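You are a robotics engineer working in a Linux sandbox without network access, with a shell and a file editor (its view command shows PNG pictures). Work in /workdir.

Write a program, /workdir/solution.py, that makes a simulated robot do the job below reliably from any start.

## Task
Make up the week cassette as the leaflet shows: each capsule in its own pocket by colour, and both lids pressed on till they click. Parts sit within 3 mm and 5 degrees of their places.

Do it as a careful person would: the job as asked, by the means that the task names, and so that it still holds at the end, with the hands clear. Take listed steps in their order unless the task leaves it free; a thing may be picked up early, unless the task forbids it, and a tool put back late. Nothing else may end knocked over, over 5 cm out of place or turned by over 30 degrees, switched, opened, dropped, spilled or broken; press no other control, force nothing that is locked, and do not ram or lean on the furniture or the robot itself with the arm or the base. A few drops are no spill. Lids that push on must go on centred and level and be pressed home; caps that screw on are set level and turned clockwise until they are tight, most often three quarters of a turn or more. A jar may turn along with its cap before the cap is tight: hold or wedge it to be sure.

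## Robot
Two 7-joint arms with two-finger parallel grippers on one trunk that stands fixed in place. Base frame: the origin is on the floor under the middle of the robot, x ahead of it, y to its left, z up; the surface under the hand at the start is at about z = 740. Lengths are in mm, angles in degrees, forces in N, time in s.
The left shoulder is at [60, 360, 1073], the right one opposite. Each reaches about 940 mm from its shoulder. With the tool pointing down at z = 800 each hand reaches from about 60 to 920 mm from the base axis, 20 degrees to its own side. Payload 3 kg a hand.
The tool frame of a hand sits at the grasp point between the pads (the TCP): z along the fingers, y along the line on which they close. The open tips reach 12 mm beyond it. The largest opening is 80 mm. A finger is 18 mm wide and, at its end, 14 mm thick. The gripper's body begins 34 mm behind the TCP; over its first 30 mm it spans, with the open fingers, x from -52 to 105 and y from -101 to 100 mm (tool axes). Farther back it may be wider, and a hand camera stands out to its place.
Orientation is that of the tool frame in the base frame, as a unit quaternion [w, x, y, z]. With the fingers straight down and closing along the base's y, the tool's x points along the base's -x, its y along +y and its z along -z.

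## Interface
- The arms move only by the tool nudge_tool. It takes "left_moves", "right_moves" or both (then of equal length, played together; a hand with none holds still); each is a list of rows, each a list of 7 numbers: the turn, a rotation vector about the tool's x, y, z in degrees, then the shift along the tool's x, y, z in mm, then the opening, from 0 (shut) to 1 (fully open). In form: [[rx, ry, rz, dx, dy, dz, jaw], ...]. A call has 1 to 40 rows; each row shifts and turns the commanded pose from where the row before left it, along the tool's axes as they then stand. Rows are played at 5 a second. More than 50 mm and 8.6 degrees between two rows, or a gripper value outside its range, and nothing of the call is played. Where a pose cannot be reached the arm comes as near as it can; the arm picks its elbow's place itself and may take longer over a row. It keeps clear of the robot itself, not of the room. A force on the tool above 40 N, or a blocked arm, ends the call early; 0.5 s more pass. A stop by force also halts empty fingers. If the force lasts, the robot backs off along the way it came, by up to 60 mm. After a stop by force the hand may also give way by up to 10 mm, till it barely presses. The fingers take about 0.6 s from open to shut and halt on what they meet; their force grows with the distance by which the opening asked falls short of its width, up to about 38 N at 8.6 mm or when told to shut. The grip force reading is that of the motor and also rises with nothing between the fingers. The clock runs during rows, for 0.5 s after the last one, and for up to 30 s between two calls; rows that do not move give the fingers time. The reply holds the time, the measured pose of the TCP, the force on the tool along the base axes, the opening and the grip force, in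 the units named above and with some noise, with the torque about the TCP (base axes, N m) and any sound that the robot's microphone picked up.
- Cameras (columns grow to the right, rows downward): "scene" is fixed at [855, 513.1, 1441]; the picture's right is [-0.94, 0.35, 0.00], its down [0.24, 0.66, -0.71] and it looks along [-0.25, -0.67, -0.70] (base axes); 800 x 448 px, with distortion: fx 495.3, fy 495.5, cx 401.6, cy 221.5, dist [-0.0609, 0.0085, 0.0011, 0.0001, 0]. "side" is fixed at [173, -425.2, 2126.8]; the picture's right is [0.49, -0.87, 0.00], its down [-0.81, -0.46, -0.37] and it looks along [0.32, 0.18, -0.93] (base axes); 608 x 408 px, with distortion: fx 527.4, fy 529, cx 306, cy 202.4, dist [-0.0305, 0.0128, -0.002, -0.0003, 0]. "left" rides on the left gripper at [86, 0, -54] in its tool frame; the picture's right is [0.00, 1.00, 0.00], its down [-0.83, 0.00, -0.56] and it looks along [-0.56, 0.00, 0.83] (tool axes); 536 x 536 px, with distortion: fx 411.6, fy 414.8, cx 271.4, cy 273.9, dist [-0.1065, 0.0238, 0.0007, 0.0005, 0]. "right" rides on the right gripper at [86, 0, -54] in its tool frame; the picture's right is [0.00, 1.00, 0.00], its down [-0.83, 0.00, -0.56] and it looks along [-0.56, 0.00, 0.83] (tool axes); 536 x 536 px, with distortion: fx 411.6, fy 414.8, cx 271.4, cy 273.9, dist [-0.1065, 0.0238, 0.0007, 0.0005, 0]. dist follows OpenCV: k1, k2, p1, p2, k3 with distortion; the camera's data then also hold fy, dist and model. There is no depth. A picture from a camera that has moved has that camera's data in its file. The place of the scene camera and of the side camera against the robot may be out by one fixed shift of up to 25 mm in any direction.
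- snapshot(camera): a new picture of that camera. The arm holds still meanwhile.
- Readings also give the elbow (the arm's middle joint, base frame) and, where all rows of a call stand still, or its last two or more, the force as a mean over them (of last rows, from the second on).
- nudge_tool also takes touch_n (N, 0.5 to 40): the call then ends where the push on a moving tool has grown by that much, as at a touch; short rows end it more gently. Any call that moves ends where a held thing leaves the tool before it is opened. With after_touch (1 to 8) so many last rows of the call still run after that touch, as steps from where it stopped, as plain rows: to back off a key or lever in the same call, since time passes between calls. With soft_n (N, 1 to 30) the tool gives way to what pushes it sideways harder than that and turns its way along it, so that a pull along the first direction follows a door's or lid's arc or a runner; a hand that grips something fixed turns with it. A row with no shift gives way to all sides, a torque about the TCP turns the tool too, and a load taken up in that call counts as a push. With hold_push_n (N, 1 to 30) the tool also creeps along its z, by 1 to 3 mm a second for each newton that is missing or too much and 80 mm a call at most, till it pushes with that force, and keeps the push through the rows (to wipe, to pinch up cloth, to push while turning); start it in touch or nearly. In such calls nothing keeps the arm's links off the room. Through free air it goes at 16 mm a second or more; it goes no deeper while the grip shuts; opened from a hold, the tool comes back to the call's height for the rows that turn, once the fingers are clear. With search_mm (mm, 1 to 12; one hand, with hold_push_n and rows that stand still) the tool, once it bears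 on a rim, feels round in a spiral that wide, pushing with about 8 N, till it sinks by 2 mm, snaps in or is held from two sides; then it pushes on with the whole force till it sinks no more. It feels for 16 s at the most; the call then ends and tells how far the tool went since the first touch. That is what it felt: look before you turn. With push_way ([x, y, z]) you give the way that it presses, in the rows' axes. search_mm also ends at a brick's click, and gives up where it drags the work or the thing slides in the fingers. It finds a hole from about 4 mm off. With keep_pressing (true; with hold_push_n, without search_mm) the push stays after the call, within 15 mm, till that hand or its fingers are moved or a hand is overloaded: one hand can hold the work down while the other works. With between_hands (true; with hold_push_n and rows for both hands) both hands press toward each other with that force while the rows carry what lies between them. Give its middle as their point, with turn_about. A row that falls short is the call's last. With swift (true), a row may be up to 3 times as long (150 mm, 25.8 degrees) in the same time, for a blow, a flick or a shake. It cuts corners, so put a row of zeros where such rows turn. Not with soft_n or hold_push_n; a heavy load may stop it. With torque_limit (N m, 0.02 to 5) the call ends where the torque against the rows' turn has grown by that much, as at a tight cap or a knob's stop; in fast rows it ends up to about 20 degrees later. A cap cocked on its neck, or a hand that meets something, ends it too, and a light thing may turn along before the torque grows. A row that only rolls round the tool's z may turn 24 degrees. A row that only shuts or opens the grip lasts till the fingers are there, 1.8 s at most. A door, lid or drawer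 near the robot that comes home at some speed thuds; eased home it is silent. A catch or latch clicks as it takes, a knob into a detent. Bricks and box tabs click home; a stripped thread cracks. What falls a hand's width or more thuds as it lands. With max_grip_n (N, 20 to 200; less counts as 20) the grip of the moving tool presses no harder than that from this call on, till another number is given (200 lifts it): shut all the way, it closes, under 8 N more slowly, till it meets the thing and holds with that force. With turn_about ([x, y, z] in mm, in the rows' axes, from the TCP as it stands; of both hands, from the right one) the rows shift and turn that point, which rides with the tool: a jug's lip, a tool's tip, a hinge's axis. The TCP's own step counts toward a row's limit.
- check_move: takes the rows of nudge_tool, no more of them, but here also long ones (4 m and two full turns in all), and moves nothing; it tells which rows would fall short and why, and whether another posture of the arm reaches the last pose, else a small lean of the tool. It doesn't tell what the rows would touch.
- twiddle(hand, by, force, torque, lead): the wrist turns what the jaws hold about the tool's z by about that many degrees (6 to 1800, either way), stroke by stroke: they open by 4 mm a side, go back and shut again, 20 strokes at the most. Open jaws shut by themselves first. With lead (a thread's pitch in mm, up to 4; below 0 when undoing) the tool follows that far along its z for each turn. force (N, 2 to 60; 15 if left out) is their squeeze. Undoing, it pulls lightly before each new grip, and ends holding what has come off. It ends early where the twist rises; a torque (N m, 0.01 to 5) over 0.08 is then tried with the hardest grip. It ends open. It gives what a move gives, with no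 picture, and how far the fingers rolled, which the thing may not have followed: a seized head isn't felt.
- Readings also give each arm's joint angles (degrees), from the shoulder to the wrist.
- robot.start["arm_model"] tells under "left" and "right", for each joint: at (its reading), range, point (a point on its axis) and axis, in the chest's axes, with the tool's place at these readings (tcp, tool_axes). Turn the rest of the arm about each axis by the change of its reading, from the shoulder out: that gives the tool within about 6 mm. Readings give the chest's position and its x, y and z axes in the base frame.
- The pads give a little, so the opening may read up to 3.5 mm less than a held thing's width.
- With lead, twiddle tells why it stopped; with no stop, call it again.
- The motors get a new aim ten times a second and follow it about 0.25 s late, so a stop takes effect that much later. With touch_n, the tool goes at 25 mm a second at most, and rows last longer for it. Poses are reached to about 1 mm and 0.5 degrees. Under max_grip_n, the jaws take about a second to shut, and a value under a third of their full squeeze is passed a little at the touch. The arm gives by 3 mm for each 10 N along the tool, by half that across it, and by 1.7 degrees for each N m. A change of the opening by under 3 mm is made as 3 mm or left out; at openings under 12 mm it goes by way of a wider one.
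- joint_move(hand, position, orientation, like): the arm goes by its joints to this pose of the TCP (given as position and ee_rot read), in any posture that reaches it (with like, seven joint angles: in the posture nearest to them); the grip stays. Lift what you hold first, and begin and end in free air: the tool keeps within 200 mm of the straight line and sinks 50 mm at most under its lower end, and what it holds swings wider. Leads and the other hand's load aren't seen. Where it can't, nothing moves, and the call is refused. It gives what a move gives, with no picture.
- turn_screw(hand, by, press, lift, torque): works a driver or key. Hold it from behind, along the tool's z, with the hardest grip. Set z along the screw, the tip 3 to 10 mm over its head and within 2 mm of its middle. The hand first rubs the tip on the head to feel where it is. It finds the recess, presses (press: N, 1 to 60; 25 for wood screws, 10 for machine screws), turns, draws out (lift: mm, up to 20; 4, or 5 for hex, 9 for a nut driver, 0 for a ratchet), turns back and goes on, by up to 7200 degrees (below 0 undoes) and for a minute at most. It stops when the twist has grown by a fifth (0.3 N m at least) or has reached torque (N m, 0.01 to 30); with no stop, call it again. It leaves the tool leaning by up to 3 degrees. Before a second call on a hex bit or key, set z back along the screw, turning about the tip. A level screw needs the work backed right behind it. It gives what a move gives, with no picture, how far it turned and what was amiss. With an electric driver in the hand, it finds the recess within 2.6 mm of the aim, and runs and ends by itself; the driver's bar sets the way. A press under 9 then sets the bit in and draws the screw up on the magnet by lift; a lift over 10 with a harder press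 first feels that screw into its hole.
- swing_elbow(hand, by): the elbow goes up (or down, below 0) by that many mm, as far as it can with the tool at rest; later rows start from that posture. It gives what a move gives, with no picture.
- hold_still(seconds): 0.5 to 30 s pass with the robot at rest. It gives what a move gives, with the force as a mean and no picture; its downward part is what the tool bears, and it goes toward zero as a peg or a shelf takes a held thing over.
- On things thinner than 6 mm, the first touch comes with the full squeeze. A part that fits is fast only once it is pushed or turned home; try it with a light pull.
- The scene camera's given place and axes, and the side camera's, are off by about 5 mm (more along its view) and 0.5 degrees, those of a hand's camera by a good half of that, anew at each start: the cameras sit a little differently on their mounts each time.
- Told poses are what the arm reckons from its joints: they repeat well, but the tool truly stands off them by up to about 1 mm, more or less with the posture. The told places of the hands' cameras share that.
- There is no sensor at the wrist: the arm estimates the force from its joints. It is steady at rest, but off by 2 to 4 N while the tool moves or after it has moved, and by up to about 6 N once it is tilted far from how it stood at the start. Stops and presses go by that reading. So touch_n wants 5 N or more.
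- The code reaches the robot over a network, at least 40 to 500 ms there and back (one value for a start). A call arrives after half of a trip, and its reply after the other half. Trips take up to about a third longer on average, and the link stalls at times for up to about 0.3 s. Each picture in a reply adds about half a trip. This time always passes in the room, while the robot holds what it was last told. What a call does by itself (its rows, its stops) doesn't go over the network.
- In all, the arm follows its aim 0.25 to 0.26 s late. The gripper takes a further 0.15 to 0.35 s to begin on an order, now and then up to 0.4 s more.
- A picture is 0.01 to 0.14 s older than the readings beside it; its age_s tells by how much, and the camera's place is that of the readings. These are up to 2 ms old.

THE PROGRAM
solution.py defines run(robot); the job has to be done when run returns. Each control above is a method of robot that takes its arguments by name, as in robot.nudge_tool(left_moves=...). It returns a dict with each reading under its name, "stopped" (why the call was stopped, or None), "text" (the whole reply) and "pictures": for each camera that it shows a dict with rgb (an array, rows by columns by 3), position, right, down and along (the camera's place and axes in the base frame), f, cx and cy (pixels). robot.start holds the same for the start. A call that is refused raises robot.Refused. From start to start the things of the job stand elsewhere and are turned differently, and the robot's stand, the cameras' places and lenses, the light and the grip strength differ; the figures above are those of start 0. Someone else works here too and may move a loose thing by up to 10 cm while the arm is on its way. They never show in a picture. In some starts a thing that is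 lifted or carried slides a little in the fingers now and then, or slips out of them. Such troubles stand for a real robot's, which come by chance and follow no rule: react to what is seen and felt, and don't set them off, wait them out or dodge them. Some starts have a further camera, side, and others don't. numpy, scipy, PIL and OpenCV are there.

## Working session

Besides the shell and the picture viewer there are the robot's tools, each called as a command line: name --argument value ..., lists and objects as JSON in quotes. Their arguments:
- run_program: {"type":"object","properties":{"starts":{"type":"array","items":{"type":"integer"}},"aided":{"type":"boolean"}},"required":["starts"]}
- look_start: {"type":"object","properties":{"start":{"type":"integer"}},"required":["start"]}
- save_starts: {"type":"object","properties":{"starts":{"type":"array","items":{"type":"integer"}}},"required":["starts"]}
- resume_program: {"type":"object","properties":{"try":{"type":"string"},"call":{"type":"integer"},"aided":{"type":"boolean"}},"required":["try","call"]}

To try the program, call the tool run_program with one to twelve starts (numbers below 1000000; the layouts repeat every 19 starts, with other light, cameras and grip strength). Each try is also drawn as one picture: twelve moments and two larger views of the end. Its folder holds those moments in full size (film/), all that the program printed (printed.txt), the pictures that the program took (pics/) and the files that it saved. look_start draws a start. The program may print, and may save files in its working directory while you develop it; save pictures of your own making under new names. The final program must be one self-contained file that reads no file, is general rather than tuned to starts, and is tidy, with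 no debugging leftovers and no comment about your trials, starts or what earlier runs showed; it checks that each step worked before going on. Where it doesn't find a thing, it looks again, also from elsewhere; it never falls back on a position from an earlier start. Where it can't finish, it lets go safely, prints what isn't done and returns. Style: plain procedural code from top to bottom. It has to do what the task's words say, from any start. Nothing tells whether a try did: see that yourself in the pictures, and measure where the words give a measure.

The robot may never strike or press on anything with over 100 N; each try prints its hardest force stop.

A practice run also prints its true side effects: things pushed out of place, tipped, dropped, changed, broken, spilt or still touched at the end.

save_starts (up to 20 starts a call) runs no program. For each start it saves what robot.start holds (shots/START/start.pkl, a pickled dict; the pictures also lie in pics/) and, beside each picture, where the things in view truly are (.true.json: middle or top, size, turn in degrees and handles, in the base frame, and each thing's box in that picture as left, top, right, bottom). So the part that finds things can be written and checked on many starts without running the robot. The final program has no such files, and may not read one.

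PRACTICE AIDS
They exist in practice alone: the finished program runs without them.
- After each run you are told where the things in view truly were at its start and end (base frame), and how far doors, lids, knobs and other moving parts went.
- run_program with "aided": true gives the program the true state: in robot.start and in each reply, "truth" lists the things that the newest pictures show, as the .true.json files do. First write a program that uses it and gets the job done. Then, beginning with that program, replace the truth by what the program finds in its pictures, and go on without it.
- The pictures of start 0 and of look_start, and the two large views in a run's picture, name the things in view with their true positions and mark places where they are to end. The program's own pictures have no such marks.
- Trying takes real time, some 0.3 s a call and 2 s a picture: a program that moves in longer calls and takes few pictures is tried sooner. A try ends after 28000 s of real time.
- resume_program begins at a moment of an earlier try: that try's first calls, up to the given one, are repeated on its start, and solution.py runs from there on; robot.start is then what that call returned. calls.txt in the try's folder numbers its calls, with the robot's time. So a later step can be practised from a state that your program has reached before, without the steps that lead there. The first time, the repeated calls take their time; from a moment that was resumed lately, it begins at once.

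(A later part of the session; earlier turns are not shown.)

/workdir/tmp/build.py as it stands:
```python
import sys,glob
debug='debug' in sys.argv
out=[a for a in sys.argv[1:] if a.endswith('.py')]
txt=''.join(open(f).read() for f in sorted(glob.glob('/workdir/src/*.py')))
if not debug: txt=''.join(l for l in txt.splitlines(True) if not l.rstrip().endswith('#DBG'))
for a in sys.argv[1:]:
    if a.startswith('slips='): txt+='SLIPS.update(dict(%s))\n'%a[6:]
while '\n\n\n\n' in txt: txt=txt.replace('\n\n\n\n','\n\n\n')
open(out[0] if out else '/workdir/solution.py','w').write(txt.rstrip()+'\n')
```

```bash
cd /workdir; cat src/h_parts.py
```

```text
# ---------------------------------------------------------------- strips and lids

def view_part(work, hand, part, fit, yaw):
    """Two close views of a loose strip or lid along the given yaw.  Returns its pose, or None, and the first view."""
    here = hand_pose(work, hand)
    stands = [pose(part[:3, 3], yaw) @ pose((-45, aside, 100)) for aside in (40, -40)]
    travel(work, hand, min(stands, key=lambda stand: strain(work, hand, stand) + gap(stand, here)[0] / 100))
    views = [look(work, hand)]
    first, part = max((fit(views, raised(level(part), height)) for height in (0, -9, 9)), key=merit_of)
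    LOG('part', PS(part), round(first, 2), TRUE(work, 'strip', part))  #DBG
    if first < 0.55:
        return None, views[0]
    travel(work, hand, pose(part[:3, 3], yaw) @ pose((-12, 0, 45)))
    views.append(look(work, hand))
    merit, part = max((fit(views, level(part) @ pose((along, 0, 0))) for along in (0, 5, -5)), key=merit_of)
    LOG('part', PS(part), round(merit, 2), TRUE(work, 'strip', part))  #DBG
    return part if merit > max(0.7, first - 0.3) else None, views[0]


def easiest(work, hand, frame, grip=pose(15 * UP)):
    """Of a thing's pose and the same turned by half a turn, the one at which that grip suits the arm better."""
    return min((frame, frame @ pose(yaw=180)), key=lambda option: strain(work, hand, option @ grip))


def holds(work, hand, width):
    return work["opening"][hand] == 0 and abs(grip_width(work, hand) - width) < 3


def grasp_part(work, hand, part, grip, width, opening):
    """Close the fingers at the grip pose on a strip or lid of that width.  Returns its pose in the hand, or None."""
    grasp = part @ grip
    above = grasp @ pose(22 * UP)
    set_fingers(work, hand, opening)
    if not move(work, hand, above) or not settle(work, hand, above, 0.6):
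        return None
    lower(work, hand, (inverse(grasp) @ hand_pose(work, hand))[2, 3], 5, way=-grasp[:3, 2])
    error = inverse(grasp) @ hand_pose(work, hand)
    LOG('grasp', PS(error))  #DBG
    if error[2, 3] < 4:
        set_fingers(work, hand, 0)
    if not holds(work, hand, width):
        LOG('width', grip_width(work, hand))  #DBG
        set_fingers(work, hand, opening)
        return None
    return inverse(grip @ pose(error[:3, 3] * (1, 0, 1), 0, (0, lean_of(error)[1])))


def fit_held(view, outline, held):
    """The pose in the hand of the strip or lid that it holds: as before, unless it has clearly slid."""
    views = stark([from_hand(view)])
    _, before, _ = fit_outline(views, outline, held, (0.05,) * 6, (1, 0.8))
    starts = [pose((x, 0, z), 0, (0, tip)) @ held
              for tip in (0, 4, -4, 8, -8, 14, -14) for x, z in ((0, 0), (0, -4), (4, -2), (-4, -2))]
    frame, share, _ = best_fit(views, outline, starts, (2, 0.5, 2, 1, 3, 1), (4, 2, 1, 0.8), 0 if before > 0.75 else 1)
    LOG('held', PS(held), round(before, 2), PS(frame), round(share, 2))  #DBG
    return frame if share > max(0.6, before + np.clip(0.6 * (1 - before), 0.07, 0.15)) else held


def put_down(work, hand, place, held, opening):
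    """Set the strip or lid down at that pose, if the hand still holds it.  Tells whether it got there."""
    grasp = place @ inverse(held)
    if grip_width(work, hand) > 3:
        rise(work, hand, TABLE + 70)
        move(work, hand, raised(grasp, max(TABLE + 70 - grasp[2, 3], 10)))
    arrived = grip_width(work, hand) > 3
    if arrived:
        lower(work, hand, hand_pose(work, hand)[2, 3] - grasp[2, 3] + 5, 15)
    set_fingers(work, hand, opening)
    rise(work, hand, TABLE + 70)
    return arrived


def way_in(work, hand, goal):
    """A way to a pose over a bay by an end of the cassette, since a part that slips over its side turns over."""
    here = hand_pose(work, hand)
    (x, y, z), (_, side, _) = carry(inverse(work["cassette"]), [goal[:3, 3], here[:3, 3]])
    if gap(here, goal)[0] < 70:
        return []
    options = []
    for end in (x + 125, x - 125):
        corners = carry(work["cassette"], [(end, np.clip(side, -95, 95), z), (end, y, z)])
        way = [shifted(goal, corner - goal[:3, 3]) for corner in corners]
        crowding = max(0, 120 - carry(inverse(work["sheet"]), corners)[:, 2].min())
        effort = sum(min(40 * strain(work, hand, frame), 500) for frame in way)
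        options.append((gap(here, way[0])[0] + 30 * crowding + effort, way))
    return min(options, key=lambda option: option[0])[1]


def carry_over(work, hand, target, held, height, width, outline, body):
    """Carry a held strip or lid low over the table till it hangs at that height over its place.

    target is that place in the frame of the cassette, and body the corners of what the held thing hides.
    Returns its pose in the hand and the last view, or None if the thing or the cassette got lost.
    """
    for _ in range(3):
        views = []
        goal = raised(work["cassette"] @ target, height) @ inverse(held)
        rise(work, hand, goal[2, 3])
        here = hand_pose(work, hand)
        way = [pose(here[:3, 3], yaw_of(here), lean_of(goal))] + way_in(work, hand, goal)
        for back in (55, 10):
            if not move(work, hand, *way, goal @ pose((-back, 0, 0))) or not holds(work, hand, width):
                return None
            view, way = look(work, hand), []
            held = fit_held(view, outline, held)
            views.append(hiding(view, carry(view["hand"] @ held, body)))
        if track_cassette(work, views):
            return held, views[-1]
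        if not find_cassette_again(work, hand, carry(held, body)):
            break
    return None


def strip_sits(work, hand, name):
    """Look whether a strip lies down in its bay."""
    seat = work["cassette"] @ seat_of(name)
    travel(work, hand, easiest(work, hand, seat @ pose((0, 0, 76), 90)))
    views = [look(work, hand)]
    work["seated"].add(name)
    if track_cassette(work, views):
        seat = work["cassette"] @ seat_of(name)
        strip, share, _ = fit_outline(views, strip_outline, seat, (3, 3, 4, 0.05, 3, 2), (4, 2, 1.2, 1))
        distance, angle = gap(seat, strip)
        LOG('sits', PS(inverse(seat) @ strip), round(share, 2))  #DBG
        if share > 0.6 and distance < 2.5 and angle < 1.5 and strip_colour(views, strip) == name:
            return True
    work["seated"].remove(name)
    return False


def lower_strip(work, hand, name, held):
    """Carry the held strip to its bay and lower it in.  Tells whether it went down to the bay's floor."""
    body = grid((-90, 82), (-20.5, 20.5), (0.5, -STRIP_HEIGHT))
    for _ in range(3):
        arrival = carry_over(work, hand, seat_of(name), held, 23, 2 * STRIP[1], strip_outline, body)
        if arrival is None:
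            break
        held = arrival[0]
        seat = work["cassette"] @ seat_of(name) @ inverse(held)
        if (move(work, hand, raised(seat, 23), raised(seat, 12)) and settle(work, hand, raised(seat, 12), 0.45)
                and holds(work, hand, 2 * STRIP[1])):
            for x, y in ((1.8, 0), (-3.6, 0), (1.8, 1.3), (0, -2.6), (0, 1.3)):
                if touch_down(work, hand, seat) < 2.5:
                    return True
                creep(work, hand, seat[:3, :3] @ (x, y, 0), 2.0)
    return False


def plan_strip_grip(work, hand, name, strip):
    """Where on a strip the hand has room for its fingers and gets to the bay with ease, in the strip's frame."""
    options = []
    for yaw in (0, 180):
        for x in (0, 15, -15, 30, -30, 45, -45):
            grip = pose((x, 0, 4.5), yaw)
            soles = carry(strip @ grip, finger_soles(2 * STRIP[1] + 4, 43))
            lift = np.clip(np.max(ground_height(work, soles, None, 0.7) + 1 - soles[:, 2]), 0, 5)
            cost = strain(work, hand, strip @ grip) + strain(work, hand, work["cassette"] @ seat_of(name) @ grip)
            options.append((min(cost, 100) + abs(x) / 10 + 4 * lift, raised(grip, lift)))
    return min(options, key=lambda option: option[0])[1]


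def tip_upright(work, hand, name, place):
    """Look which way the pockets of a strip face that lies on its side, and push it over onto its base."""
    strip = find_tipped_strip(look_around(work, hand, place, 0), area_around(place, 150), name)
    if strip is None:
        return
    x, y, _ = -strip[:3, 2]
    side = pose(strip[:3, 3] + STRIP[1] * UP, np.degrees(np.arctan2(y, x)))
    set_fingers(work, hand, 0)
    travel(work, hand, side @ pose((-16, 0, 40)))
    if not lower(work, hand, 47 - FINGER_TIP, 5):
        creep(work, hand, 34 * side[:3, 0], 2.0, touch_n=12)
    rise(work, hand, TABLE + 90)


def move_strip(work, hand, name, strip):
    """Take a strip from about this pose to its bay.  Tells whether it lies there."""
    if strip[2, 2] < 0.6:
        tip_upright(work, hand, name, strip[:3, 3])
        return False
    work["opening"][hand] = 60
    strip = easiest(work, hand, strip)
    strip, view = view_part(work, hand, strip, fit_strip, yaw_of(strip))
    tab = None if strip is None or strip_colour([view], strip) != name else has_tab(view, strip)
    if tab is None:
        return False
    strip = strip if tab else strip @ pose(yaw=180)
    grip = plan_strip_grip(work, hand, name, strip)
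    if abs(wrap(yaw_of(strip @ grip) - yaw_of(view["hand"]))) > 90:
        strip, _ = view_part(work, hand, strip, fit_strip, yaw_of(strip @ grip))
    held = None if strip is None else grasp_part(work, hand, strip, grip, 2 * STRIP[1], 43)
    if held is None:
        return False
    if not lower_strip(work, hand, name, held):
        put_down(work, hand, strip, held, 43)
        return False
    set_fingers(work, hand, 43)
    return strip_sits(work, hand, name)


def seat_strip(work, name):
    """Go on till a strip lies in its bay; after each mishap the whole table is looked over anew."""
    for attempt in range(8):
        strip = work["strips"].pop(name, None)
        if strip is not None:
            costs = {hand: min(100, strain(work, hand, easiest(work, hand, strip))) + SIDES[hand] * 5 for hand in SIDES}
            if move_strip(work, min(costs, key=costs.get), name, strip):
                return True
        LOG('MISHAP')  #DBG
        take_stock(work, attempt)
    return False


def has_clicked(work):
    return "snap" in work["heard"] or "click" in work["heard"]


def try_lid(work, hand, seat):
    """Lift the held lid clear and set it down lightly toward the seat pose.  Returns how far above that it rests."""
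    if hand_pose(work, hand)[2, 3] < seat[2, 3] + 10:
        creep(work, hand, 7.5 * UP)
    above = raised(seat, max(8, hand_pose(work, hand)[2, 3] - seat[2, 3]))
    if move(work, hand, above) and settle(work, hand, above, 0.45) and holds(work, hand, 2 * HANDLE[1]):
        return touch_down(work, hand, seat)
    return np.inf


def ease_on(work, hand, seat, surely_down):
    """Set the held lid lightly on its strip.  Tells whether it is down at both ends.

    An end that rests on the rim lifts the lid by only two millimetres, and pressing it then would jolt the capsules
    askew.  So unless it comes lower than the height surely_down, it is tried at several places to compare.
    """
    for y in (0, 1.5, -1.5):
        heights = {}
        for x in (0.6, 2.0, -0.9):
            heights[x] = try_lid(work, hand, seat @ pose((x, y, 0)))
            if has_clicked(work) or heights[x] < surely_down:
                return True
        lowest = min(heights.values())
        if lowest < 4:
            middle = np.mean([x for x in heights if heights[x] < lowest + 0.8])
            if try_lid(work, hand, seat @ pose((middle, y, 0))) < lowest + 0.8 or has_clicked(work):
                return True
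    return False


def press_home(work, hand):
    """Press the lid little by little till it clicks, and ease off again."""
    top, depth = hand_pose(work, hand)[2, 3], 0
    while not has_clicked(work) and depth < 30:
        if creep(work, hand, -1.9 * UP):
            return
        depth += 1.9
    LOG('pressed', round(depth, 1), round(top - hand_pose(work, hand)[2, 3], 1), work["reading"][hand + "_force"], JOLT(work))  #DBG
    creep(work, hand, (depth - top + hand_pose(work, hand)[2, 3]) * UP)
    LOG('eased', round(top - hand_pose(work, hand)[2, 3], 1), work["reading"][hand + "_force"], JOLT(work))  #DBG


def press_lid(work, hand, name, grasped, slant):
    """Carry the lid, grasped at that pose in the hand, to its strip and press it on.  Tells whether it clicked.

    A lid that has tipped in the fingers by more than slant would not go on level, and is not tried.
    """
    handle = grid((-18, 18), (-7, 7), (0, HANDLE_HEIGHT))
    target = inverse(work["cassette"]) @ easiest(work, hand, work["cassette"] @ raised(seat_of(name), LID_SEAT))
    held = fit_held(look(work, hand), lid_outline, grasped) if rise(work, hand, TABLE + 65) else grasped
    arrival = carry_over(work, hand, target, held, 24, 2 * HANDLE[1], lid_outline, handle)
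    if arrival is None or gap(grasped, arrival[0])[1] > slant:
        return False
    held, view = arrival
    strip, _, _ = fit_outline([view], strip_outline, work["cassette"] @ seat_of(name),
                              (0.7, 0.7, 0.3, 0.1, 0.1, 0.5), (1.2, 1, 0.8))
    LOG('strip under lid', PS(inverse(work["cassette"] @ seat_of(name)) @ strip), JOLT(work))  #DBG
    seat = level(strip) @ inverse(seat_of(name)) @ target @ inverse(held)
    work["heard"] = ""
    slide = max(0, grasped[2, 3] - held[2, 3])
    if move(work, hand, raised(seat, 24), raised(seat, 12)) and ease_on(work, hand, seat, 1.9 - slide):
        press_home(work, hand)
    if not has_clicked(work):
        creep(work, hand, 8 * UP)
    return has_clicked(work)


def is_off_cassette(work, lid):
    return box_distance(work["cassette"], CASSETTE, carry(lid, rectangle(0, 0, 0, *LID, 0)[:, :3])).min() > 2


def plan_lid_grip(work, lid):
    """The cost of taking a lid, the hand, the lid's pose that suits, the grip in its frame and the grip's width.

    The handle is taken by its sides, so far back that the camera sees the lid's end; by its ends if there is no room.
    """
    options = []
    for hand in SIDES:
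        back = np.clip(work["mount"][hand][0, 3] + LID[0] + 4, 0, 6)
        for cost, grip, width in ((0, pose((-back, 0, 0)), 2 * HANDLE[1]), (50, pose(yaw=90), 2 * HANDLE[0])):
            grip = raised(grip, FINGER_TIP + 2.5)
            frame = easiest(work, hand, lid, grip)
            cost += min(100, strain(work, hand, level(frame) @ grip)) + SIDES[hand] * 5
            options.append((cost - lid[2, 3] / 2 + lid[0, 3] / 100, hand, frame, grip, width))
    return min(options, key=lambda option: option[0])


def is_loose_lid(work, lid):
    """Whether a close look has found a lid that is not accounted for, in a pose that is not sunk into other things."""
    if lid is None or is_known_lid(work, lid):
        return False
    plate = carry(lid, grid(np.arange(-80, 81, 8), np.arange(-18, 19, 6), 0))
    return np.max(ground_height(work, plate, None, 0) - plate[:, 2]) < 7.5


def view_lid(work, hand, guess, grip):
    """The pose of a loose lid from close by, or None; if it is not at the guess, it is sought nearby."""
    work["opening"][hand] = 44
    lid, view = view_part(work, hand, guess, fit_lid, yaw_of(guess @ grip))
    if is_loose_lid(work, lid):
        return lid
    nearby = [lid for merit, lid in loose_lids(work, [view], area_around(guess[:3, 3], 150)) if merit > 0.75]
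    for guess in nearby[:2]:
        guess = easiest(work, hand, guess, grip)
        lid, _ = view_part(work, hand, guess, fit_lid, yaw_of(guess @ grip))
        if is_loose_lid(work, lid):
            return lid
    return None


def confirm_lids(work):
    """List only the lids that a close look bears out.  One that is missing may lie on the cassette, hard to see."""
    seats = [work["cassette"] @ raised(seat_of(name), LID_HEIGHT) for name in ROWS]
    guesses, work["lids"] = work["lids"] + seats + work["doubts"][:3], []
    for guess in guesses:
        if len(work["lids"]) + len(work["closed"]) < len(ROWS):
            _, hand, guess, grip, _ = plan_lid_grip(work, guess)
            lid = view_lid(work, hand, guess, grip)
            if lid is not None:
                work["lids"].append(lid)
    LOG('confirmed', *map(PS, work["lids"]))  #DBG


def move_lid(work, name, slant):
    """Take the handiest loose lid to a strip, or to a place where it can be taken better.  False after a mishap."""
    work["lids"].sort(key=lambda lid: plan_lid_grip(work, lid)[0])
    _, hand, guess, grip, width = plan_lid_grip(work, work["lids"].pop(0))
    lid = view_lid(work, hand, guess, grip)
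    held = None if lid is None else grasp_part(work, hand, lid, grip, width, width + 12)
    if held is None:
        return False
    if width == 2 * HANDLE[1] and is_off_cassette(work, lid) and press_lid(work, hand, name, held, slant):
        work["closed"].add(name)
        set_fingers(work, hand, width + 12)
        LOG('opened', JOLT(work))  #DBG
        return rise(work, hand, TABLE + 90)
    place = easiest(work, hand, raised(free_place(work, hand, (96, 44)), LID_HEIGHT), inverse(held))
    LOG('SET ASIDE', PS(place))  #DBG
    if not put_down(work, hand, place, held, width + 12):
        return False
    work["lids"].append(place)
    return True


def close_strip(work, name):
    """Go on till a lid has clicked on a strip; after each mishap the table and the open pockets are looked over."""
    open_rows = [row for row in ROWS if row not in work["closed"]]
    for attempt in range(10):
        if attempt and sum(is_off_cassette(work, lid) for lid in work["lids"]) == len(open_rows):
            for row in open_rows:
                for index in range(len(POCKETS)):
                    straighten(work, row, index)
        ready = len(work["lids"]) >= (len(open_rows) if attempt < 5 else 1)
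        if not (ready and move_lid(work, name, 2.5 + attempt / 2)):
            LOG('MISHAP')  #DBG
            take_stock(work, attempt)
            confirm_lids(work)
        if name in work["closed"]:
            return True
    return False
```

```bash
cd /workdir; python3 tmp/build.py; grep -nE "DBG|LOG\(|KEEP|truth|open\(|pickle" solution.py | head; wc -l solution.py; python3 tmp/build.py tmp/final.py && python3 tmp/lint.py tmp/final.py long; cmp solution.py tmp/final.py && echo same
```

```text
1868 solution.py
unused top ['run']
unused in drawing_outline {'eye'}
unused in find_mount {'eye'}
UNDEFINED in park {'suppress'}
1868 lines; 0 over 120
same
```

run_program --starts '[130,131,132,133,134,135,136,137,138,139,140,141]' --aided false

```text
start 130: the program ran to its end; ended at 879 s after 479 calls; force stops 0; side effects: none; picture: runs/044_start130/film.png
truly, at the start (base frame, mm): week cassette middle [643.0, -121.0, 747.0], turned 83.0 degrees; morning strip middle [438.0, -298.0, 749.0], turned 115.0 degrees; moringa capsule middle [552.0, 220.0, 749.0], turned 80.0 degrees; beetroot capsule middle [690.0, 182.0, 749.0], turned -74.0 degrees; moringa capsule middle [470.0, 65.0, 745.0], turned 30.0 degrees; beetroot capsule middle [712.0, 129.0, 749.0], turned -33.0 degrees; moringa capsule middle [509.0, 65.0, 745.0], turned 91.0 degrees; calcium capsule middle [766.0, 191.0, 749.0], turned -9.0 degrees; calcium capsule middle [766.0, 108.0, 749.0], turned 68.0 degrees; evening strip middle [631.0, -371.0, 753.0], turned -90.0 degrees; black seed capsule middle [648.0, 245.0, 749.0], turned -9.0 degrees; calcium capsule middle [759.0, 258.0, 749.0], turned 154.0 degrees; black seed capsule middle [646.0, 195.0, 749.0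], turned -9.0 degrees; beetroot capsule middle [687.0, 232.0, 749.0], turned -22.0 degrees; black seed capsule middle [644.0, 145.0, 749.0], turned -9.0 degrees; moringa capsule middle [466.0, 166.0, 745.0], turned -49.0 degrees
truly, at the end (base frame, mm): week cassette middle [639.0, -121.0, 747.0], turned 82.0 degrees; morning strip middle [609.0, -121.0, 755.0], turned 82.0 degrees; moringa capsule middle [611.0, -95.0, 758.0], turned 172.0 degrees; beetroot capsule middle [602.0, -161.0, 758.0], turned -8.0 degrees; moringa capsule middle [606.0, -139.0, 758.0], turned 172.0 degrees; beetroot capsule middle [609.0, -118.0, 758.0], turned -8.0 degrees; moringa capsule middle [675.0, -81.0, 758.0], turned 173.0 degrees; calcium capsule middle [617.0, -51.0, 758.0], turned -8.0 degrees; calcium capsule middle [662.0, -170.0, 758.0], turned -8.0 degrees; evening strip middle [668.0, -129.0, 755.0], turned 82.0 degrees; black seed capsule middle [672.0, -103.0, 758.0], turned -8.0 degrees; calcium capsule middle [615.0, -74.0, 758.0], turned 172.0 degrees; black seed capsule middle [665.0, -146.0, 758.0], turned -7.0 degrees; beetroot capsule middle [670.0, -126.0, 758.0], turned -8.0 degrees; black seed capsule middle [676.0, -60.0, 758.0], turned -8.0 degrees; moringa capsule middle [602.0, -183.0, 758.0], turned 172.0 degrees
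The cassette is made up and both lids have clicked.

start 131: the program ran to its end; ended at 1143 s after 653 calls; force stops 0; side effects: none; picture: runs/044_start131/film.png
truly, at the start (base frame, mm): week cassette middle [708.0, -140.0, 747.0], turned -179.0 degrees; morning strip middle [510.0, -499.0, 749.0], turned 101.0 degrees; moringa capsule middle [603.0, 177.0, 749.0], turned 97.0 degrees; beetroot capsule middle [742.0, 165.0, 749.0], turned 4.0 degrees; moringa capsule middle [476.0, 78.0, 745.0], turned -145.0 degrees; beetroot capsule middle [739.0, 134.0, 749.0], turned 9.0 degrees; moringa capsule middle [595.0, 48.0, 749.0], turned -55.0 degrees; calcium capsule middle [802.0, 162.0, 749.0], turned -10.0 degrees; calcium capsule middle [799.0, 112.0, 749.0], turned 4.0 degrees; evening strip middle [692.0, -415.0, 753.0], turned -93.0 degrees; black seed capsule middle [665.0, 260.0, 749.0], turned 18.0 degrees; calcium capsule middle [804.0, 212.0, 749.0], turned -3.0 degrees; black seed capsule middle [682.0, 167.0, 749.0], turned -10.0 degrees; beetroot capsule middle [722.0, 235.0, 749.0], turned -58.0 degrees; black seed capsule middle [679.0, 117.0, 749.0], turned -10.0 degrees; moringa capsule middle [565.0, 268.0, 746.0], turned -145.0 degrees
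truly, at the end (base frame, mm): week cassette middle [710.0, -141.0, 747.0], turned -179.0 degrees; morning strip middle [715.0, -171.0, 755.0], turned -179.0 degrees; moringa capsule middle [777.0, -168.0, 758.0], turned 91.0 degrees; beetroot capsule middle [710.0, -172.0, 758.0], turned -89.0 degrees; moringa capsule middle [733.0, -171.0, 758.0], turned -90.0 degrees; beetroot capsule middle [709.0, -109.0, 758.0], turned -89.0 degrees; moringa capsule middle [690.0, -172.0, 758.0], turned -88.0 degrees; calcium capsule middle [646.0, -172.0, 758.0], turned -89.0 degrees; calcium capsule middle [753.0, -110.0, 758.0], turned -89.0 degrees; evening strip middle [714.0, -110.0, 755.0], turned -179.0 degrees; black seed capsule middle [644.0, -111.0, 758.0], turned -90.0 degrees; calcium capsule middle [667.0, -173.0, 758.0], turned -89.0 degrees; black seed capsule middle [687.0, -110.0, 758.0], turned -89.0 degrees; beetroot capsule middle [756.0, -170.0, 758.0], turned -87.0 degrees; black seed capsule middle [733.0, -111.0, 758.0], turned -89.0 degrees; moringa capsule middle [666.0, -112.0, 758.0], turned 91.0 degrees
The cassette is made up and both lids have clicked.

start 132: the program ran to its end; ended at 1112 s after 657 calls; force stops 0; side effects: none; picture: runs/044_start132/film.png
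truly, at the start (base frame, mm): week cassette middle [652.0, -243.0, 747.0], turned 148.0 degrees; morning strip middle [488.0, -477.0, 749.0], turned 94.0 degrees; moringa capsule middle [520.0, 116.0, 745.0], turned 81.0 degrees; beetroot capsule middle [750.0, 76.0, 749.0], turned 78.0 degrees; moringa capsule middle [625.0, 50.0, 749.0], turned 0.0 degrees; beetroot capsule middle [756.0, 26.0, 749.0], turned -158.0 degrees; moringa capsule middle [537.0, 7.0, 745.0], turned -146.0 degrees; calcium capsule middle [805.0, 100.0, 749.0], turned -7.0 degrees; calcium capsule middle [812.0, 19.0, 749.0], turned -55.0 degrees; evening strip middle [681.0, -508.0, 753.0], turned -89.0 degrees; black seed capsule middle [685.0, 150.0, 749.0], turned -7.0 degrees; calcium capsule middle [822.0, 159.0, 749.0], turned -176.0 degrees; black seed capsule middle [685.0, 100.0, 749.0], turned -7.0 degrees; beetroot capsule middle [722.0, 156.0, 749.0], turned -76.0 degrees; black seed capsule middle [667.0, 31.0, 749.0], turned -165.0 degrees; moringa capsule middle [652.0, 133.0, 749.0], turned 99.0 degrees
truly, at the end (base frame, mm): week cassette middle [652.0, -243.0, 747.0], turned 149.0 degrees; morning strip middle [640.0, -270.0, 755.0], turned 149.0 degrees; moringa capsule middle [692.0, -303.0, 758.0], turned 58.0 degrees; beetroot capsule middle [637.0, -268.0, 758.0], turned 59.0 degrees; moringa capsule middle [618.0, -256.0, 758.0], turned 59.0 degrees; beetroot capsule middle [675.0, -291.0, 758.0], turned -122.0 degrees; moringa capsule middle [655.0, -281.0, 758.0], turned -122.0 degrees; calcium capsule middle [600.0, -244.0, 758.0], turned -121.0 degrees; calcium capsule middle [705.0, -242.0, 758.0], turned -122.0 degrees; evening strip middle [671.0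, -220.0, 755.0], turned 148.0 degrees; black seed capsule middle [613.0, -183.0, 758.0], turned -121.0 degrees; calcium capsule middle [581.0, -233.0, 758.0], turned 57.0 degrees; black seed capsule middle [649.0, -208.0, 758.0], turned 59.0 degrees; beetroot capsule middle [667.0, -219.0, 758.0], turned -120.0 degrees; black seed capsule middle [724.0, -251.0, 758.0], turned -122.0 degrees; moringa capsule middle [631.0, -194.0, 758.0], turned 58.0 degrees
The cassette is made up and both lids have clicked.

start 133: the program ran to its end; ended at 830 s after 483 calls; force stops 0; side effects: none; picture: runs/044_start133/film.png
truly, at the start (base frame, mm): week cassette middle [663.0, -188.0, 747.0], turned -128.0 degrees; morning strip middle [565.0, -492.0, 753.0], turned -83.0 degrees; moringa capsule middle [553.0, 101.0, 749.0], turned 134.0 degrees; beetroot capsule middle [709.0, 102.0, 749.0], turned 7.0 degrees; moringa capsule middle [426.0, -62.0, 745.0], turned 52.0 degrees; beetroot capsule middle [709.0, 36.0, 749.0], turned 118.0 degrees; moringa capsule middle [516.0, -32.0, 745.0], turned -88.0 degrees; calcium capsule middle [769.0, 102.0, 749.0], turned -7.0 degrees; calcium capsule middle [762.0, 9.0, 749.0], turned 123.0 degrees; evening strip middle [633.0, -484.0, 753.0], turned -83.0 degrees; black seed capsule middle [628.0, 186.0, 749.0], turned 77.0 degrees; calcium capsule middle [746.0, 199.0, 749.0], turned 0.0 degrees; black seed capsule middle [649.0, 103.0, 749.0], turned -7.0 degrees; beetroot capsule middle [710.0, 152.0, 749.0], turned -7.0 degrees; black seed capsule middle [652.0, 35.0, 749.0], turned 5.0 degrees; moringa capsule middle [584.0, 172.0, 749.0], turned 109.0 degrees
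truly, at the end (base frame, mm): week cassette middle [664.0, -188.0, 747.0], turned -127.0 degrees; morning strip middle [690.0, -202.0, 755.0], turned -127.0 degrees; moringa capsule middle [612.0, -205.0, 758.0], turned 141.0 degrees; beetroot capsule middle [686.0, -205.0, 758.0], turned 144.0 degrees; moringa capsule middle [702.0, -188.0, 758.0], turned 143.0 degrees; beetroot capsule middle [714.0, -171.0, 758.0], turned 142.0 degrees; moringa capsule middle [675.0, -223.0, 758.0], turned -37.0 degrees; calcium capsule middle [646.0, -257.0, 758.0], turned -37.0 degrees; calcium capsule middle [660.0, -241.0, 758.0], turned 142.0 degrees; evening strip middle [643.0, -167.0, 755.0], turned -127.0 degrees; black seed capsule middle [653.0, -152.0, 758.0], turned 143.0 degrees; calcium capsule middle [666.0, -134.0, 758.0], turned -36.0 degrees; black seed capsule middle [629.0, -188.0, 758.0], turned -37.0 degrees; beetroot capsule middle [639.0, -170.0, 758.0], turned -37.0 degrees; black seed capsule middle [601.0, -223.0, 758.0], turned 143.0 degrees; moringa capsule middle [727.0, -153.0, 758.0], turned 143.0 degrees
The cassette is made up and both lids have clicked.

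start 134: the program ran to its end; ended at 776 s after 442 calls; force stops 1, the hardest at 40 N; side effects: none; picture: runs/044_start134/film.png
truly, at the start (base frame, mm): week cassette middle [618.0, -96.0, 747.0], turned 158.0 degrees; morning strip middle [423.0, -302.0, 749.0], turned -106.0 degrees; moringa capsule middle [578.0, 199.0, 749.0], turned 128.0 degrees; beetroot capsule middle [700.0, 222.0, 749.0], turned 10.0 degrees; moringa capsule middle [576.0, 145.0, 749.0], turned 6.0 degrees; beetroot capsule middle [702.0, 172.0, 749.0], turned 10.0 degrees; moringa capsule middle [480.0, 160.0, 745.0], turned 169.0 degrees; calcium capsule middle [760.0, 225.0, 749.0], turned -4.0 degrees; calcium capsule middle [768.0, 153.0, 749.0], turned 46.0 degrees; evening strip middle [640.0, -367.0, 753.0], turned -88.0 degrees; black seed capsule middle [638.0, 269.0, 749.0], turned -4.0 degrees; calcium capsule middle [722.0, 312.0, 749.0], turned 172.0 degrees; black seed capsule middle [652.0, 221.0, 749.0], turned 113.0 degrees; beetroot capsule middle [698.0, 272.0, 749.0], turned -4.0 degrees; black seed capsule middle [642.0, 170.0, 749.0], turned -4.0 degrees; moringa capsule middle [402.0, 120.0, 745.0], turned -68.0 degrees
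truly, at the end (base frame, mm): week cassette middle [620.0, -96.0, 747.0], turned 158.0 degrees; morning strip middle [611.0, -126.0, 755.0], turned 158.0 degrees; moringa capsule middle [629.0, -133.0, 758.0], turned 68.0 degrees; beetroot capsule middle [608.0, -125.0, 758.0], turned -112.0 degrees; moringa capsule middle [590.0, -52.0, 758.0], turned -113.0 degrees; beetroot capsule middle [632.0, -69.0, 758.0], turned -112.0 degrees; moringa capsule middle [587.0, -116.0, 758.0], turned 68.0 degrees; calcium capsule middle [568.0, -108.0, 758.0], turned -112.0 degrees; calcium capsule middle [546.0, -99.0, 758.0], turned -111.0 degrees; evening strip middle [634.0, -71.0, 755.0], turned 158.0 degrees; black seed capsule middle [651.0, -78.0, 758.0], turned -113.0 degrees; calcium capsule middle [672.0, -85.0, 758.0], turned 67.0 degrees; black seed capsule middle [692.0, -95.0, 758.0], turned 67.0 degrees; beetroot capsule middle [649.0, -141.0, 758.0], turned -112.0 degrees; black seed capsule middle [609.0, -61.0, 758.0], turned -112.0 degrees; moringa capsule middle [669.0, -148.0, 758.0], turned -112.0 degrees
The cassette is made up and both lids have clicked.

start 135: the program ran to its end; ended at 996 s after 517 calls; force stops 0; side effects: none; picture: runs/044_start135/film.png
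truly, at the start (base frame, mm): week cassette middle [681.0, -155.0, 747.0], turned -66.0 degrees; morning strip middle [429.0, -335.0, 749.0], turned 106.0 degrees; moringa capsule middle [476.0, 53.0, 745.0], turned 43.0 degrees; beetroot capsule middle [687.0, 172.0, 749.0], turned 12.0 degrees; moringa capsule middle [586.0, 115.0, 749.0], turned -21.0 degrees; beetroot capsule middle [705.0, 109.0, 749.0], turned 104.0 degrees; moringa capsule middle [606.0, 46.0, 749.0], turned -77.0 degrees; calcium capsule middle [747.0, 177.0, 749.0], turned -2.0 degrees; calcium capsule middle [768.0, 109.0, 749.0], turned -179.0 degrees; evening strip middle [631.0, -421.0, 753.0], turned -90.0 degrees; black seed capsule middle [623.0, 216.0, 749.0], turned -2.0 degrees; calcium capsule middle [718.0, 262.0, 749.0], turned 94.0 degrees; black seed capsule middle [639.0, 166.0, 749.0], turned -105.0 degrees; beetroot capsule middle [683.0, 222.0, 749.0], turned -2.0 degrees; black seed capsule middle [632.0, 117.0, 749.0], turned -2.0 degrees; moringa capsule middle [556.0, 177.0, 749.0], turned -173.0 degrees
truly, at the end (base frame, mm): week cassette middle [684.0, -155.0, 747.0], turned -66.0 degrees; morning strip middle [710.0, -139.0, 755.0], turned -66.0 degrees; moringa capsule middle [703.0, -123.0, 758.0], turned 24.0 degrees; beetroot capsule middle [658.0, -169.0, 758.0], turned -156.0 degrees; moringa capsule middle [719.0, -164.0, 758.0], turned -155.0 degrees; beetroot capsule middle [694.0, -103.0, 758.0], turned 25.0 degrees; moringa capsule middle [685.0, -83.0, 758.0], turned -157.0 degrees; calcium capsule middle [640.0, -128.0, 758.0], turned -155.0 degrees; calcium capsule middle [728.0, -185.0, 758.0], turned -156.0 degrees; evening strip middle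 [656.0, -164.0, 755.0], turned -66.0 degrees; black seed capsule middle [684.0, -229.0, 758.0], turned 24.0 degrees; calcium capsule middle [738.0, -203.0, 758.0], turned 22.0 degrees; black seed capsule middle [651.0, -148.0, 758.0], turned -156.0 degrees; beetroot capsule middle [712.0, -142.0, 758.0], turned -156.0 degrees; black seed capsule middle [666.0, -188.0, 758.0], turned 23.0 degrees; moringa capsule middle [675.0, -209.0, 758.0], turned -156.0 degrees
The cassette is made up and both lids have clicked.

start 136: the program ran to its end; ended at 1002 s after 537 calls; force stops 0; side effects: none; picture: runs/044_start136/film.png
truly, at the start (base frame, mm): week cassette middle [643.0, -177.0, 747.0], turned -100.0 degrees; morning strip middle [441.0, -377.0, 749.0], turned 88.0 degrees; moringa capsule middle [580.0, 119.0, 749.0], turned 0.0 degrees; beetroot capsule middle [700.0, 120.0, 749.0], turned 7.0 degrees; moringa capsule middle [486.0, 113.0, 745.0], turned -13.0 degrees; beetroot capsule middle [724.0, 69.0, 749.0], turned -59.0 degrees; moringa capsule middle [500.0, 13.0, 745.0], turned 49.0 degrees; calcium capsule middle [760.0, 120.0, 749.0], turned -7.0 degrees; calcium capsule middle [760.0, 70.0, 749.0], turned 7.0 degrees; evening strip middle [637.0, -501.0, 753.0], turned -92.0 degrees; black seed capsule middle [639.0, 169.0, 749.0], turned -7.0 degrees; calcium capsule middle [744.0, 176.0, 749.0], turned 156.0 degrees; black seed capsule middle [640.0, 119.0, 749.0], turned -7.0 degrees; beetroot capsule middle [683.0, 152.0, 749.0], turned -159.0 degrees; black seed capsule middle [655.0, 86.0, 749.0], turned 133.0 degrees; moringa capsule middle [602.0, 199.0, 749.0], turned -97.0 degrees
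truly, at the end (base frame, mm): week cassette middle [644.0, -177.0, 747.0], turned -100.0 degrees; morning strip middle [675.0, -179.0, 755.0], turned -100.0 degrees; moringa capsule middle [670.0, -205.0, 758.0], turned -10.0 degrees; beetroot capsule middle [673.0, -183.0, 758.0], turned -10.0 degrees; moringa capsule middle [677.0, -162.0, 758.0], turned 173.0 degrees; beetroot capsule middle [681.0, -139.0, 758.0], turned 169.0 degrees; moringa capsule middle [685.0, -118.0, 758.0], turned -10.0 degrees; calcium capsule middle [623.0, -129.0, 758.0], turned -10.0 degrees; calcium capsule middle [667.0, -226.0, 758.0], turned -8.0 degrees; evening strip middle [616.0, -168.0, 755.0], turned -100.0 degrees; calcium capsule middle [662.0, -249.0, 758.0], turned -10.0 degrees; black seed capsule middle [603.0, -237.0, 758.0], turned 170.0 degrees; beetroot capsule middle [615.0, -173.0, 758.0], turned -9.0 degrees; black seed capsule middle [619.0, -150.0, 758.0], turned 170.0 degrees; moringa capsule middle [608.0, -215.0, 758.0], turned 171.0 degrees; black seed capsule middle [626.0, -108.0, 758.0], turned -10.0 degrees
The cassette is made up and both lids have clicked.

start 137: the program ran to its end; ended at 998 s after 511 calls; force stops 0; side effects: none; picture: runs/044_start137/film.png
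truly, at the start (base frame, mm): week cassette middle [656.0, -113.0, 747.0], turned 163.0 degrees; morning strip middle [561.0, -366.0, 753.0], turned -92.0 degrees; moringa capsule middle [456.0, 232.0, 745.0], turned 48.0 degrees; beetroot capsule middle [707.0, 206.0, 749.0], turned 7.0 degrees; moringa capsule middle [500.0, 144.0, 745.0], turned 148.0 degrees; beetroot capsule middle [706.0, 156.0, 749.0], turned 7.0 degrees; moringa capsule middle [498.0, 67.0, 745.0], turned -4.0 degrees; calcium capsule middle [785.0, 202.0, 749.0], turned 31.0 degrees; calcium capsule middle [773.0, 118.0, 749.0], turned -45.0 degrees; evening strip middle [629.0, -368.0, 753.0], turned -92.0 degrees; black seed capsule middle [647.0, 290.0, 749.0], turned 56.0 degrees; calcium capsule middle [739.0, 292.0, 749.0], turned -86.0 degrees; black seed capsule middle [669.0, 194.0, 749.0], turned 133.0 degrees; beetroot capsule middle [707.0, 256.0, 749.0], turned -7.0 degrees; black seed capsule middle [646.0, 156.0, 749.0], turned -7.0 degrees; moringa capsule middle [497.0, 284.0, 745.0], turned 59.0 degrees
truly, at the end (base frame, mm): week cassette middle [658.0, -114.0, 747.0], turned 163.0 degrees; morning strip middle [654.0, -144.0, 755.0], turned 163.0 degrees; moringa capsule middle [712.0, -162.0, 758.0], turned 74.0 degrees; beetroot capsule middle [649.0, -142.0, 758.0], turned -107.0 degrees; moringa capsule middle [670.0, -150.0, 758.0], turned 74.0 degrees; beetroot capsule middle [666.0, -86.0, 758.0], turned -107.0 degrees; moringa capsule middle [624.0, -71.0, 758.0], turned -107.0 degrees; calcium capsule middle [707.0, -99.0, 758.0], turned -107.0 degrees; calcium capsule middle [587.0, -124.0, 758.0], turned -105.0 degrees; evening strip middle [670.0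, -87.0, 755.0], turned 163.0 degrees; black seed capsule middle [603.0, -65.0, 758.0], turned 73.0 degrees; calcium capsule middle [608.0, -130.0, 758.0], turned -107.0 degrees; black seed capsule middle [730.0, -103.0, 758.0], turned 71.0 degrees; beetroot capsule middle [693.0, -155.0, 758.0], turned -107.0 degrees; black seed capsule middle [645.0, -78.0, 758.0], turned -107.0 degrees; moringa capsule middle [629.0, -135.0, 758.0], turned 73.0 degrees
The cassette is made up and both lids have clicked.

start 138: the program ran to its end; ended at 914 s after 486 calls; force stops 0; side effects: none; picture: runs/044_start138/film.png
truly, at the start (base frame, mm): week cassette middle [693.0, -38.0, 747.0], turned 2.0 degrees; morning strip middle [615.0, -303.0, 753.0], turned -86.0 degrees; moringa capsule middle [557.0, 247.0, 745.0], turned -18.0 degrees; beetroot capsule middle [728.0, 273.0, 749.0], turned 166.0 degrees; moringa capsule middle [593.0, 186.0, 749.0], turned 27.0 degrees; beetroot capsule middle [745.0, 200.0, 749.0], turned 7.0 degrees; moringa capsule middle [531.0, 115.0, 745.0], turned 26.0 degrees; calcium capsule middle [805.0, 250.0, 749.0], turned -7.0 degrees; calcium capsule middle [792.0, 224.0, 749.0], turned 16.0 degrees; evening strip middle [683.0, -298.0, 753.0], turned -86.0 degrees; black seed capsule middle [679.0, 333.0, 749.0], turned 123.0 degrees; calcium capsule middle [762.0, 345.0, 749.0], turned -156.0 degrees; black seed capsule middle [685.0, 250.0, 749.0], turned -7.0 degrees; beetroot capsule middle [745.0, 300.0, 749.0], turned -7.0 degrees; black seed capsule middle [685.0, 200.0, 749.0], turned -7.0 degrees; moringa capsule middle [490.0, 198.0, 745.0], turned -138.0 degrees
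truly, at the end (base frame, mm): week cassette middle [694.0, -37.0, 747.0], turned 2.0 degrees; morning strip middle [689.0, -6.0, 755.0], turned 2.0 degrees; moringa capsule middle [670.0, -5.0, 758.0], turned -88.0 degrees; beetroot capsule middle [694.0, -5.0, 758.0], turned 92.0 degrees; moringa capsule middle [741.0, -64.0, 758.0], turned 92.0 degrees; beetroot capsule middle [648.0, -7.0, 758.0], turned -88.0 degrees; moringa capsule middle [716.0, -4.0, 758.0], turned 92.0 degrees; calcium capsule middle [759.0, -2.0, 758.0], turned -85.0 degrees; calcium capsule middle [738.0, -3.0, 758.0], turned -88.0 degrees; evening strip middle [692.0, -67.0, 755.0], turned 2.0 degrees; black seed capsule middle [631.0, -70.0, 758.0], turned 92.0 degrees; calcium capsule middle [653.0, -66.0, 758.0], turned 92.0 degrees; black seed capsule middle [673.0, -67.0, 758.0], turned -88.0 degrees; beetroot capsule middle [695.0, -66.0, 758.0], turned -88.0 degrees; black seed capsule middle [717.0, -64.0, 758.0], turned -88.0 degrees; moringa capsule middle [626.0, -7.0, 758.0], turned -88.0 degrees
The cassette is made up and both lids have clicked.

start 139: the program ran to its end; ended at 764 s after 445 calls; force stops 0; side effects: none; picture: runs/044_start139/film.png
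truly, at the start (base frame, mm): week cassette middle [665.0, -183.0, 747.0], turned -152.0 degrees; morning strip middle [463.0, -428.0, 749.0], turned -100.0 degrees; moringa capsule middle [547.0, 136.0, 745.0], turned 38.0 degrees; beetroot capsule middle [752.0, 111.0, 749.0], turned -24.0 degrees; moringa capsule middle [503.0, -53.0, 745.0], turned -101.0 degrees; beetroot capsule middle [727.0, 28.0, 749.0], turned 102.0 degrees; moringa capsule middle [545.0, -54.0, 745.0], turned -40.0 degrees; calcium capsule middle [795.0, 108.0, 749.0], turned 137.0 degrees; calcium capsule middle [805.0, 50.0, 749.0], turned 7.0 degrees; evening strip middle [674.0, -458.0, 753.0], turned -103.0 degrees; black seed capsule middle [685.0, 150.0, 749.0], turned -7.0 degrees; calcium capsule middle [786.0, 172.0, 749.0], turned -125.0 degrees; black seed capsule middle [685.0, 100.0, 749.0], turned -7.0 degrees; beetroot capsule middle [745.0, 150.0, 749.0], turned -7.0 degrees; black seed capsule middle [685.0, 50.0, 749.0], turned -7.0 degrees; moringa capsule middle [606.0, 146.0, 749.0], turned -168.0 degrees
truly, at the end (base frame, mm): week cassette middle [665.0, -183.0, 747.0], turned -152.0 degrees; morning strip middle [683.0, -208.0, 755.0], turned -152.0 degrees; moringa capsule middle [698.0, -198.0, 758.0], turned 118.0 degrees; beetroot capsule middle [681.0, -210.0, 758.0], turned -62.0 degrees; moringa capsule middle [738.0, -179.0, 758.0], turned -64.0 degrees; beetroot capsule middle [718.0, -190.0, 758.0], turned 116.0 degrees; moringa capsule middle [614.0, -178.0, 758.0], turned -64.0 degrees; calcium capsule middle [621.0, -239.0, 758.0], turned 118.0 degrees; calcium capsule middle [690.0, -135.0, 758.0], turned -63.0 degrees; evening strip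 middle [656.0, -155.0, 755.0], turned -152.0 degrees; black seed capsule middle [672.0, -144.0, 758.0], turned -62.0 degrees; calcium capsule middle [640.0, -232.0, 758.0], turned -61.0 degrees; black seed capsule middle [633.0, -166.0, 758.0], turned -62.0 degrees; beetroot capsule middle [651.0, -157.0, 758.0], turned -62.0 degrees; black seed capsule middle [593.0, -186.0, 758.0], turned 118.0 degrees; moringa capsule middle [660.0, -220.0, 758.0], turned -64.0 degrees
The cassette is made up and both lids have clicked.

start 140: the program ran to its end; ended at 851 s after 520 calls; force stops 0; side effects: none; picture: runs/044_start140/film.png
truly, at the start (base frame, mm): week cassette middle [676.0, -114.0, 747.0], turned 159.0 degrees; morning strip middle [450.0, -265.0, 749.0], turned 119.0 degrees; moringa capsule middle [603.0, 214.0, 749.0], turned 102.0 degrees; beetroot capsule middle [698.0, 224.0, 749.0], turned 11.0 degrees; moringa capsule middle [556.0, 179.0, 749.0], turned 114.0 degrees; beetroot capsule middle [715.0, 187.0, 749.0], turned 45.0 degrees; moringa capsule middle [606.0, 74.0, 749.0], turned 88.0 degrees; calcium capsule middle [757.0, 228.0, 749.0], turned -3.0 degrees; calcium capsule middle [785.0, 194.0, 749.0], turned -155.0 degrees; evening strip middle [649.0, -376.0, 753.0], turned -90.0 degrees; black seed capsule middle [643.0, 253.0, 749.0], turned 154.0 degrees; calcium capsule middle [754.0, 278.0, 749.0], turned 4.0 degrees; black seed capsule middle [638.0, 220.0, 749.0], turned -3.0 degrees; beetroot capsule middle [690.0, 311.0, 749.0], turned -166.0 degrees; black seed capsule middle [658.0, 152.0, 749.0], turned -41.0 degrees; moringa capsule middle [452.0, 305.0, 745.0], turned 158.0 degrees
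truly, at the end (base frame, mm): week cassette middle [678.0, -115.0, 747.0], turned 159.0 degrees; morning strip middle [671.0, -145.0, 755.0], turned 159.0 degrees; moringa capsule middle [648.0, -135.0, 758.0], turned 69.0 degrees; beetroot capsule middle [669.0, -143.0, 758.0], turned -111.0 degrees; moringa capsule middle [647.0, -69.0, 758.0], turned 69.0 degrees; beetroot capsule middle [709.0, -160.0, 758.0], turned 69.0 degrees; moringa capsule middle [729.0, -168.0, 758.0], turned 69.0 degrees; calcium capsule middle [626.0, -128.0, 758.0], turned -111.0 degrees; calcium capsule middle [731.0, -101.0, 758.0], turned 69.0 degrees; evening strip middle [692.0, -88.0, 755.0], turned 159.0 degrees; black seed capsule middle [667.0, -78.0, 758.0], turned 69.0 degrees; calcium capsule middle [606.0, -119.0, 758.0], turned -111.0 degrees; black seed capsule middle [626.0, -62.0, 758.0], turned -111.0 degrees; beetroot capsule middle [689.0, -87.0, 758.0], turned 69.0 degrees; black seed capsule middle [709.0, -94.0, 758.0], turned -111.0 degrees; moringa capsule middle [688.0, -153.0, 758.0], turned 69.0 degrees
The cassette is made up and both lids have clicked.

start 141: the program ran to its end; ended at 858 s after 525 calls; force stops 0; side effects: none; picture: runs/044_start141/film.png
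truly, at the start (base frame, mm): week cassette middle [600.0, -214.0, 747.0], turned 176.0 degrees; morning strip middle [550.0, -454.0, 753.0], turned -98.0 degrees; moringa capsule middle [559.0, 145.0, 749.0], turned 125.0 degrees; beetroot capsule middle [695.0, 150.0, 749.0], turned 7.0 degrees; moringa capsule middle [465.0, 19.0, 745.0], turned -69.0 degrees; beetroot capsule middle [695.0, 100.0, 749.0], turned 7.0 degrees; moringa capsule middle [508.0, -10.0, 745.0], turned 85.0 degrees; calcium capsule middle [721.0, 125.0, 749.0], turned 178.0 degrees; calcium capsule middle [755.0, 100.0, 749.0], turned 7.0 degrees; evening strip middle [618.0, -464.0, 753.0], turned -98.0 degrees; black seed capsule middle [625.0, 243.0, 749.0], turned 147.0 degrees; calcium capsule middle [779.0, 244.0, 750.0], turned -73.0 degrees; black seed capsule middle [623.0, 175.0, 749.0], turned -130.0 degrees; beetroot capsule middle [695.0, 200.0, 749.0], turned -7.0 degrees; black seed capsule middle [635.0, 100.0, 749.0], turned -7.0 degrees; moringa capsule middle [552.0, 244.0, 750.0], turned 73.0 degrees
truly, at the end (base frame, mm): week cassette middle [600.0, -214.0, 747.0], turned 177.0 degrees; morning strip middle [603.0, -245.0, 755.0], turned 177.0 degrees; moringa capsule middle [620.0, -247.0, 758.0], turned 87.0 degrees; beetroot capsule middle [604.0, -184.0, 758.0], turned -93.0 degrees; moringa capsule middle [664.0, -250.0, 758.0], turned -94.0 degrees; beetroot capsule middle [642.0, -248.0, 758.0], turned 86.0 degrees; moringa capsule middle [577.0, -243.0, 758.0], turned 86.0 degrees; calcium capsule middle [555.0, -243.0, 758.0], turned 85.0 degrees; calcium capsule middle [533.0, -241.0, 758.0], turned -94.0 degrees; evening strip middle [607.0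, -185.0, 755.0], turned 177.0 degrees; black seed capsule middle [537.0, -180.0, 758.0], turned 86.0 degrees; calcium capsule middle [647.0, -188.0, 758.0], turned -94.0 degrees; black seed capsule middle [581.0, -185.0, 758.0], turned -95.0 degrees; beetroot capsule middle [599.0, -244.0, 758.0], turned -93.0 degrees; black seed capsule middle [624.0, -187.0, 758.0], turned -93.0 degrees; moringa capsule middle [558.0, -181.0, 758.0], turned 87.0 degrees
The cassette is made up and both lids have clicked.
```

```bash
cd /workdir; cat tmp/jd.py; ls runs/044_start134 runs/044_start134/film | head -40; cat runs/044_start134/printed.txt; grep -n -i "force\|stop" runs/044_start134/calls.txt | head
```

```text
import sys,numpy as np
# line: start | cassette x y yaw | morning x y yaw | evening x y yaw | 13 x (x y yaw) in the listed order
ORDER='GRGRGWWKWKRKG'; PLAN={1:'GRGRGWW',-1:'KWKRKGK'}
def w(a,p): return (a+p/2)%p-p/2
for l in sys.stdin:
    if not l.strip(): continue
    v=np.array(l.replace('|',' ').split(),float); n=int(v[0]); v=v[1:].reshape(-1,3); c=v[0]; assert len(v)==16,(n,len(v))
    def loc(p,o,yaw): a=np.radians(yaw); return np.array([[np.cos(a),np.sin(a)],[-np.sin(a),np.cos(a)]])@(p[:2]-o[:2])
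    s=[(loc(v[i],c,c[2])-(-4,y),w(v[i,2]-c[2],360)) for i,y in ((1,30),(2,-30))]
    D=[];S=[];bad=[];seen=set()
    for k,t in zip(ORDER,v[3:]):
        p=loc(t,c,c[2]); r=int(np.sign(p[1])); i=int(round(p[0]/22))+3; d=p-(22*(i-3),30*r); seen.add((r,i))
        st=v[1 if r>0 else 2]; ds=loc(t,st,st[2])-(22*(i-3)+4,0)
        if PLAN[r][i]!=k: bad.append((k,r,i))
        D.append((np.hypot(*d),np.hypot(*ds),*d)); S.append(abs(w(t[2]-c[2]-90,180)))
    D=np.array(D)
    print(n,'strips %.1f mm %d deg'%(max(np.hypot(*a) for a,b in s),max(abs(b) for a,b in s)),'| capsules worst %.1f (to strip %.1f) mm, %d deg'%(D[:,0].max(),D[:,1].max(),max(S)),'max |dx| %.1f |dy| %.1f'%tuple(np.abs(D[:,2:]).max(0)),'wrong',bad,'pockets',len(seen))
runs/044_start134:
calls.txt
film
film.png
pics
printed.txt
solution.py

runs/044_start134/film:
00_0s.png
01_24s.png
02_79s.png
03_121s.png
04_157s.png
05_194s.png
06_245s.png
07_304s.png
08_376s.png
09_520s.png
10_642s.png
11_776s.png
The cassette is made up and both lids have clicked.
```

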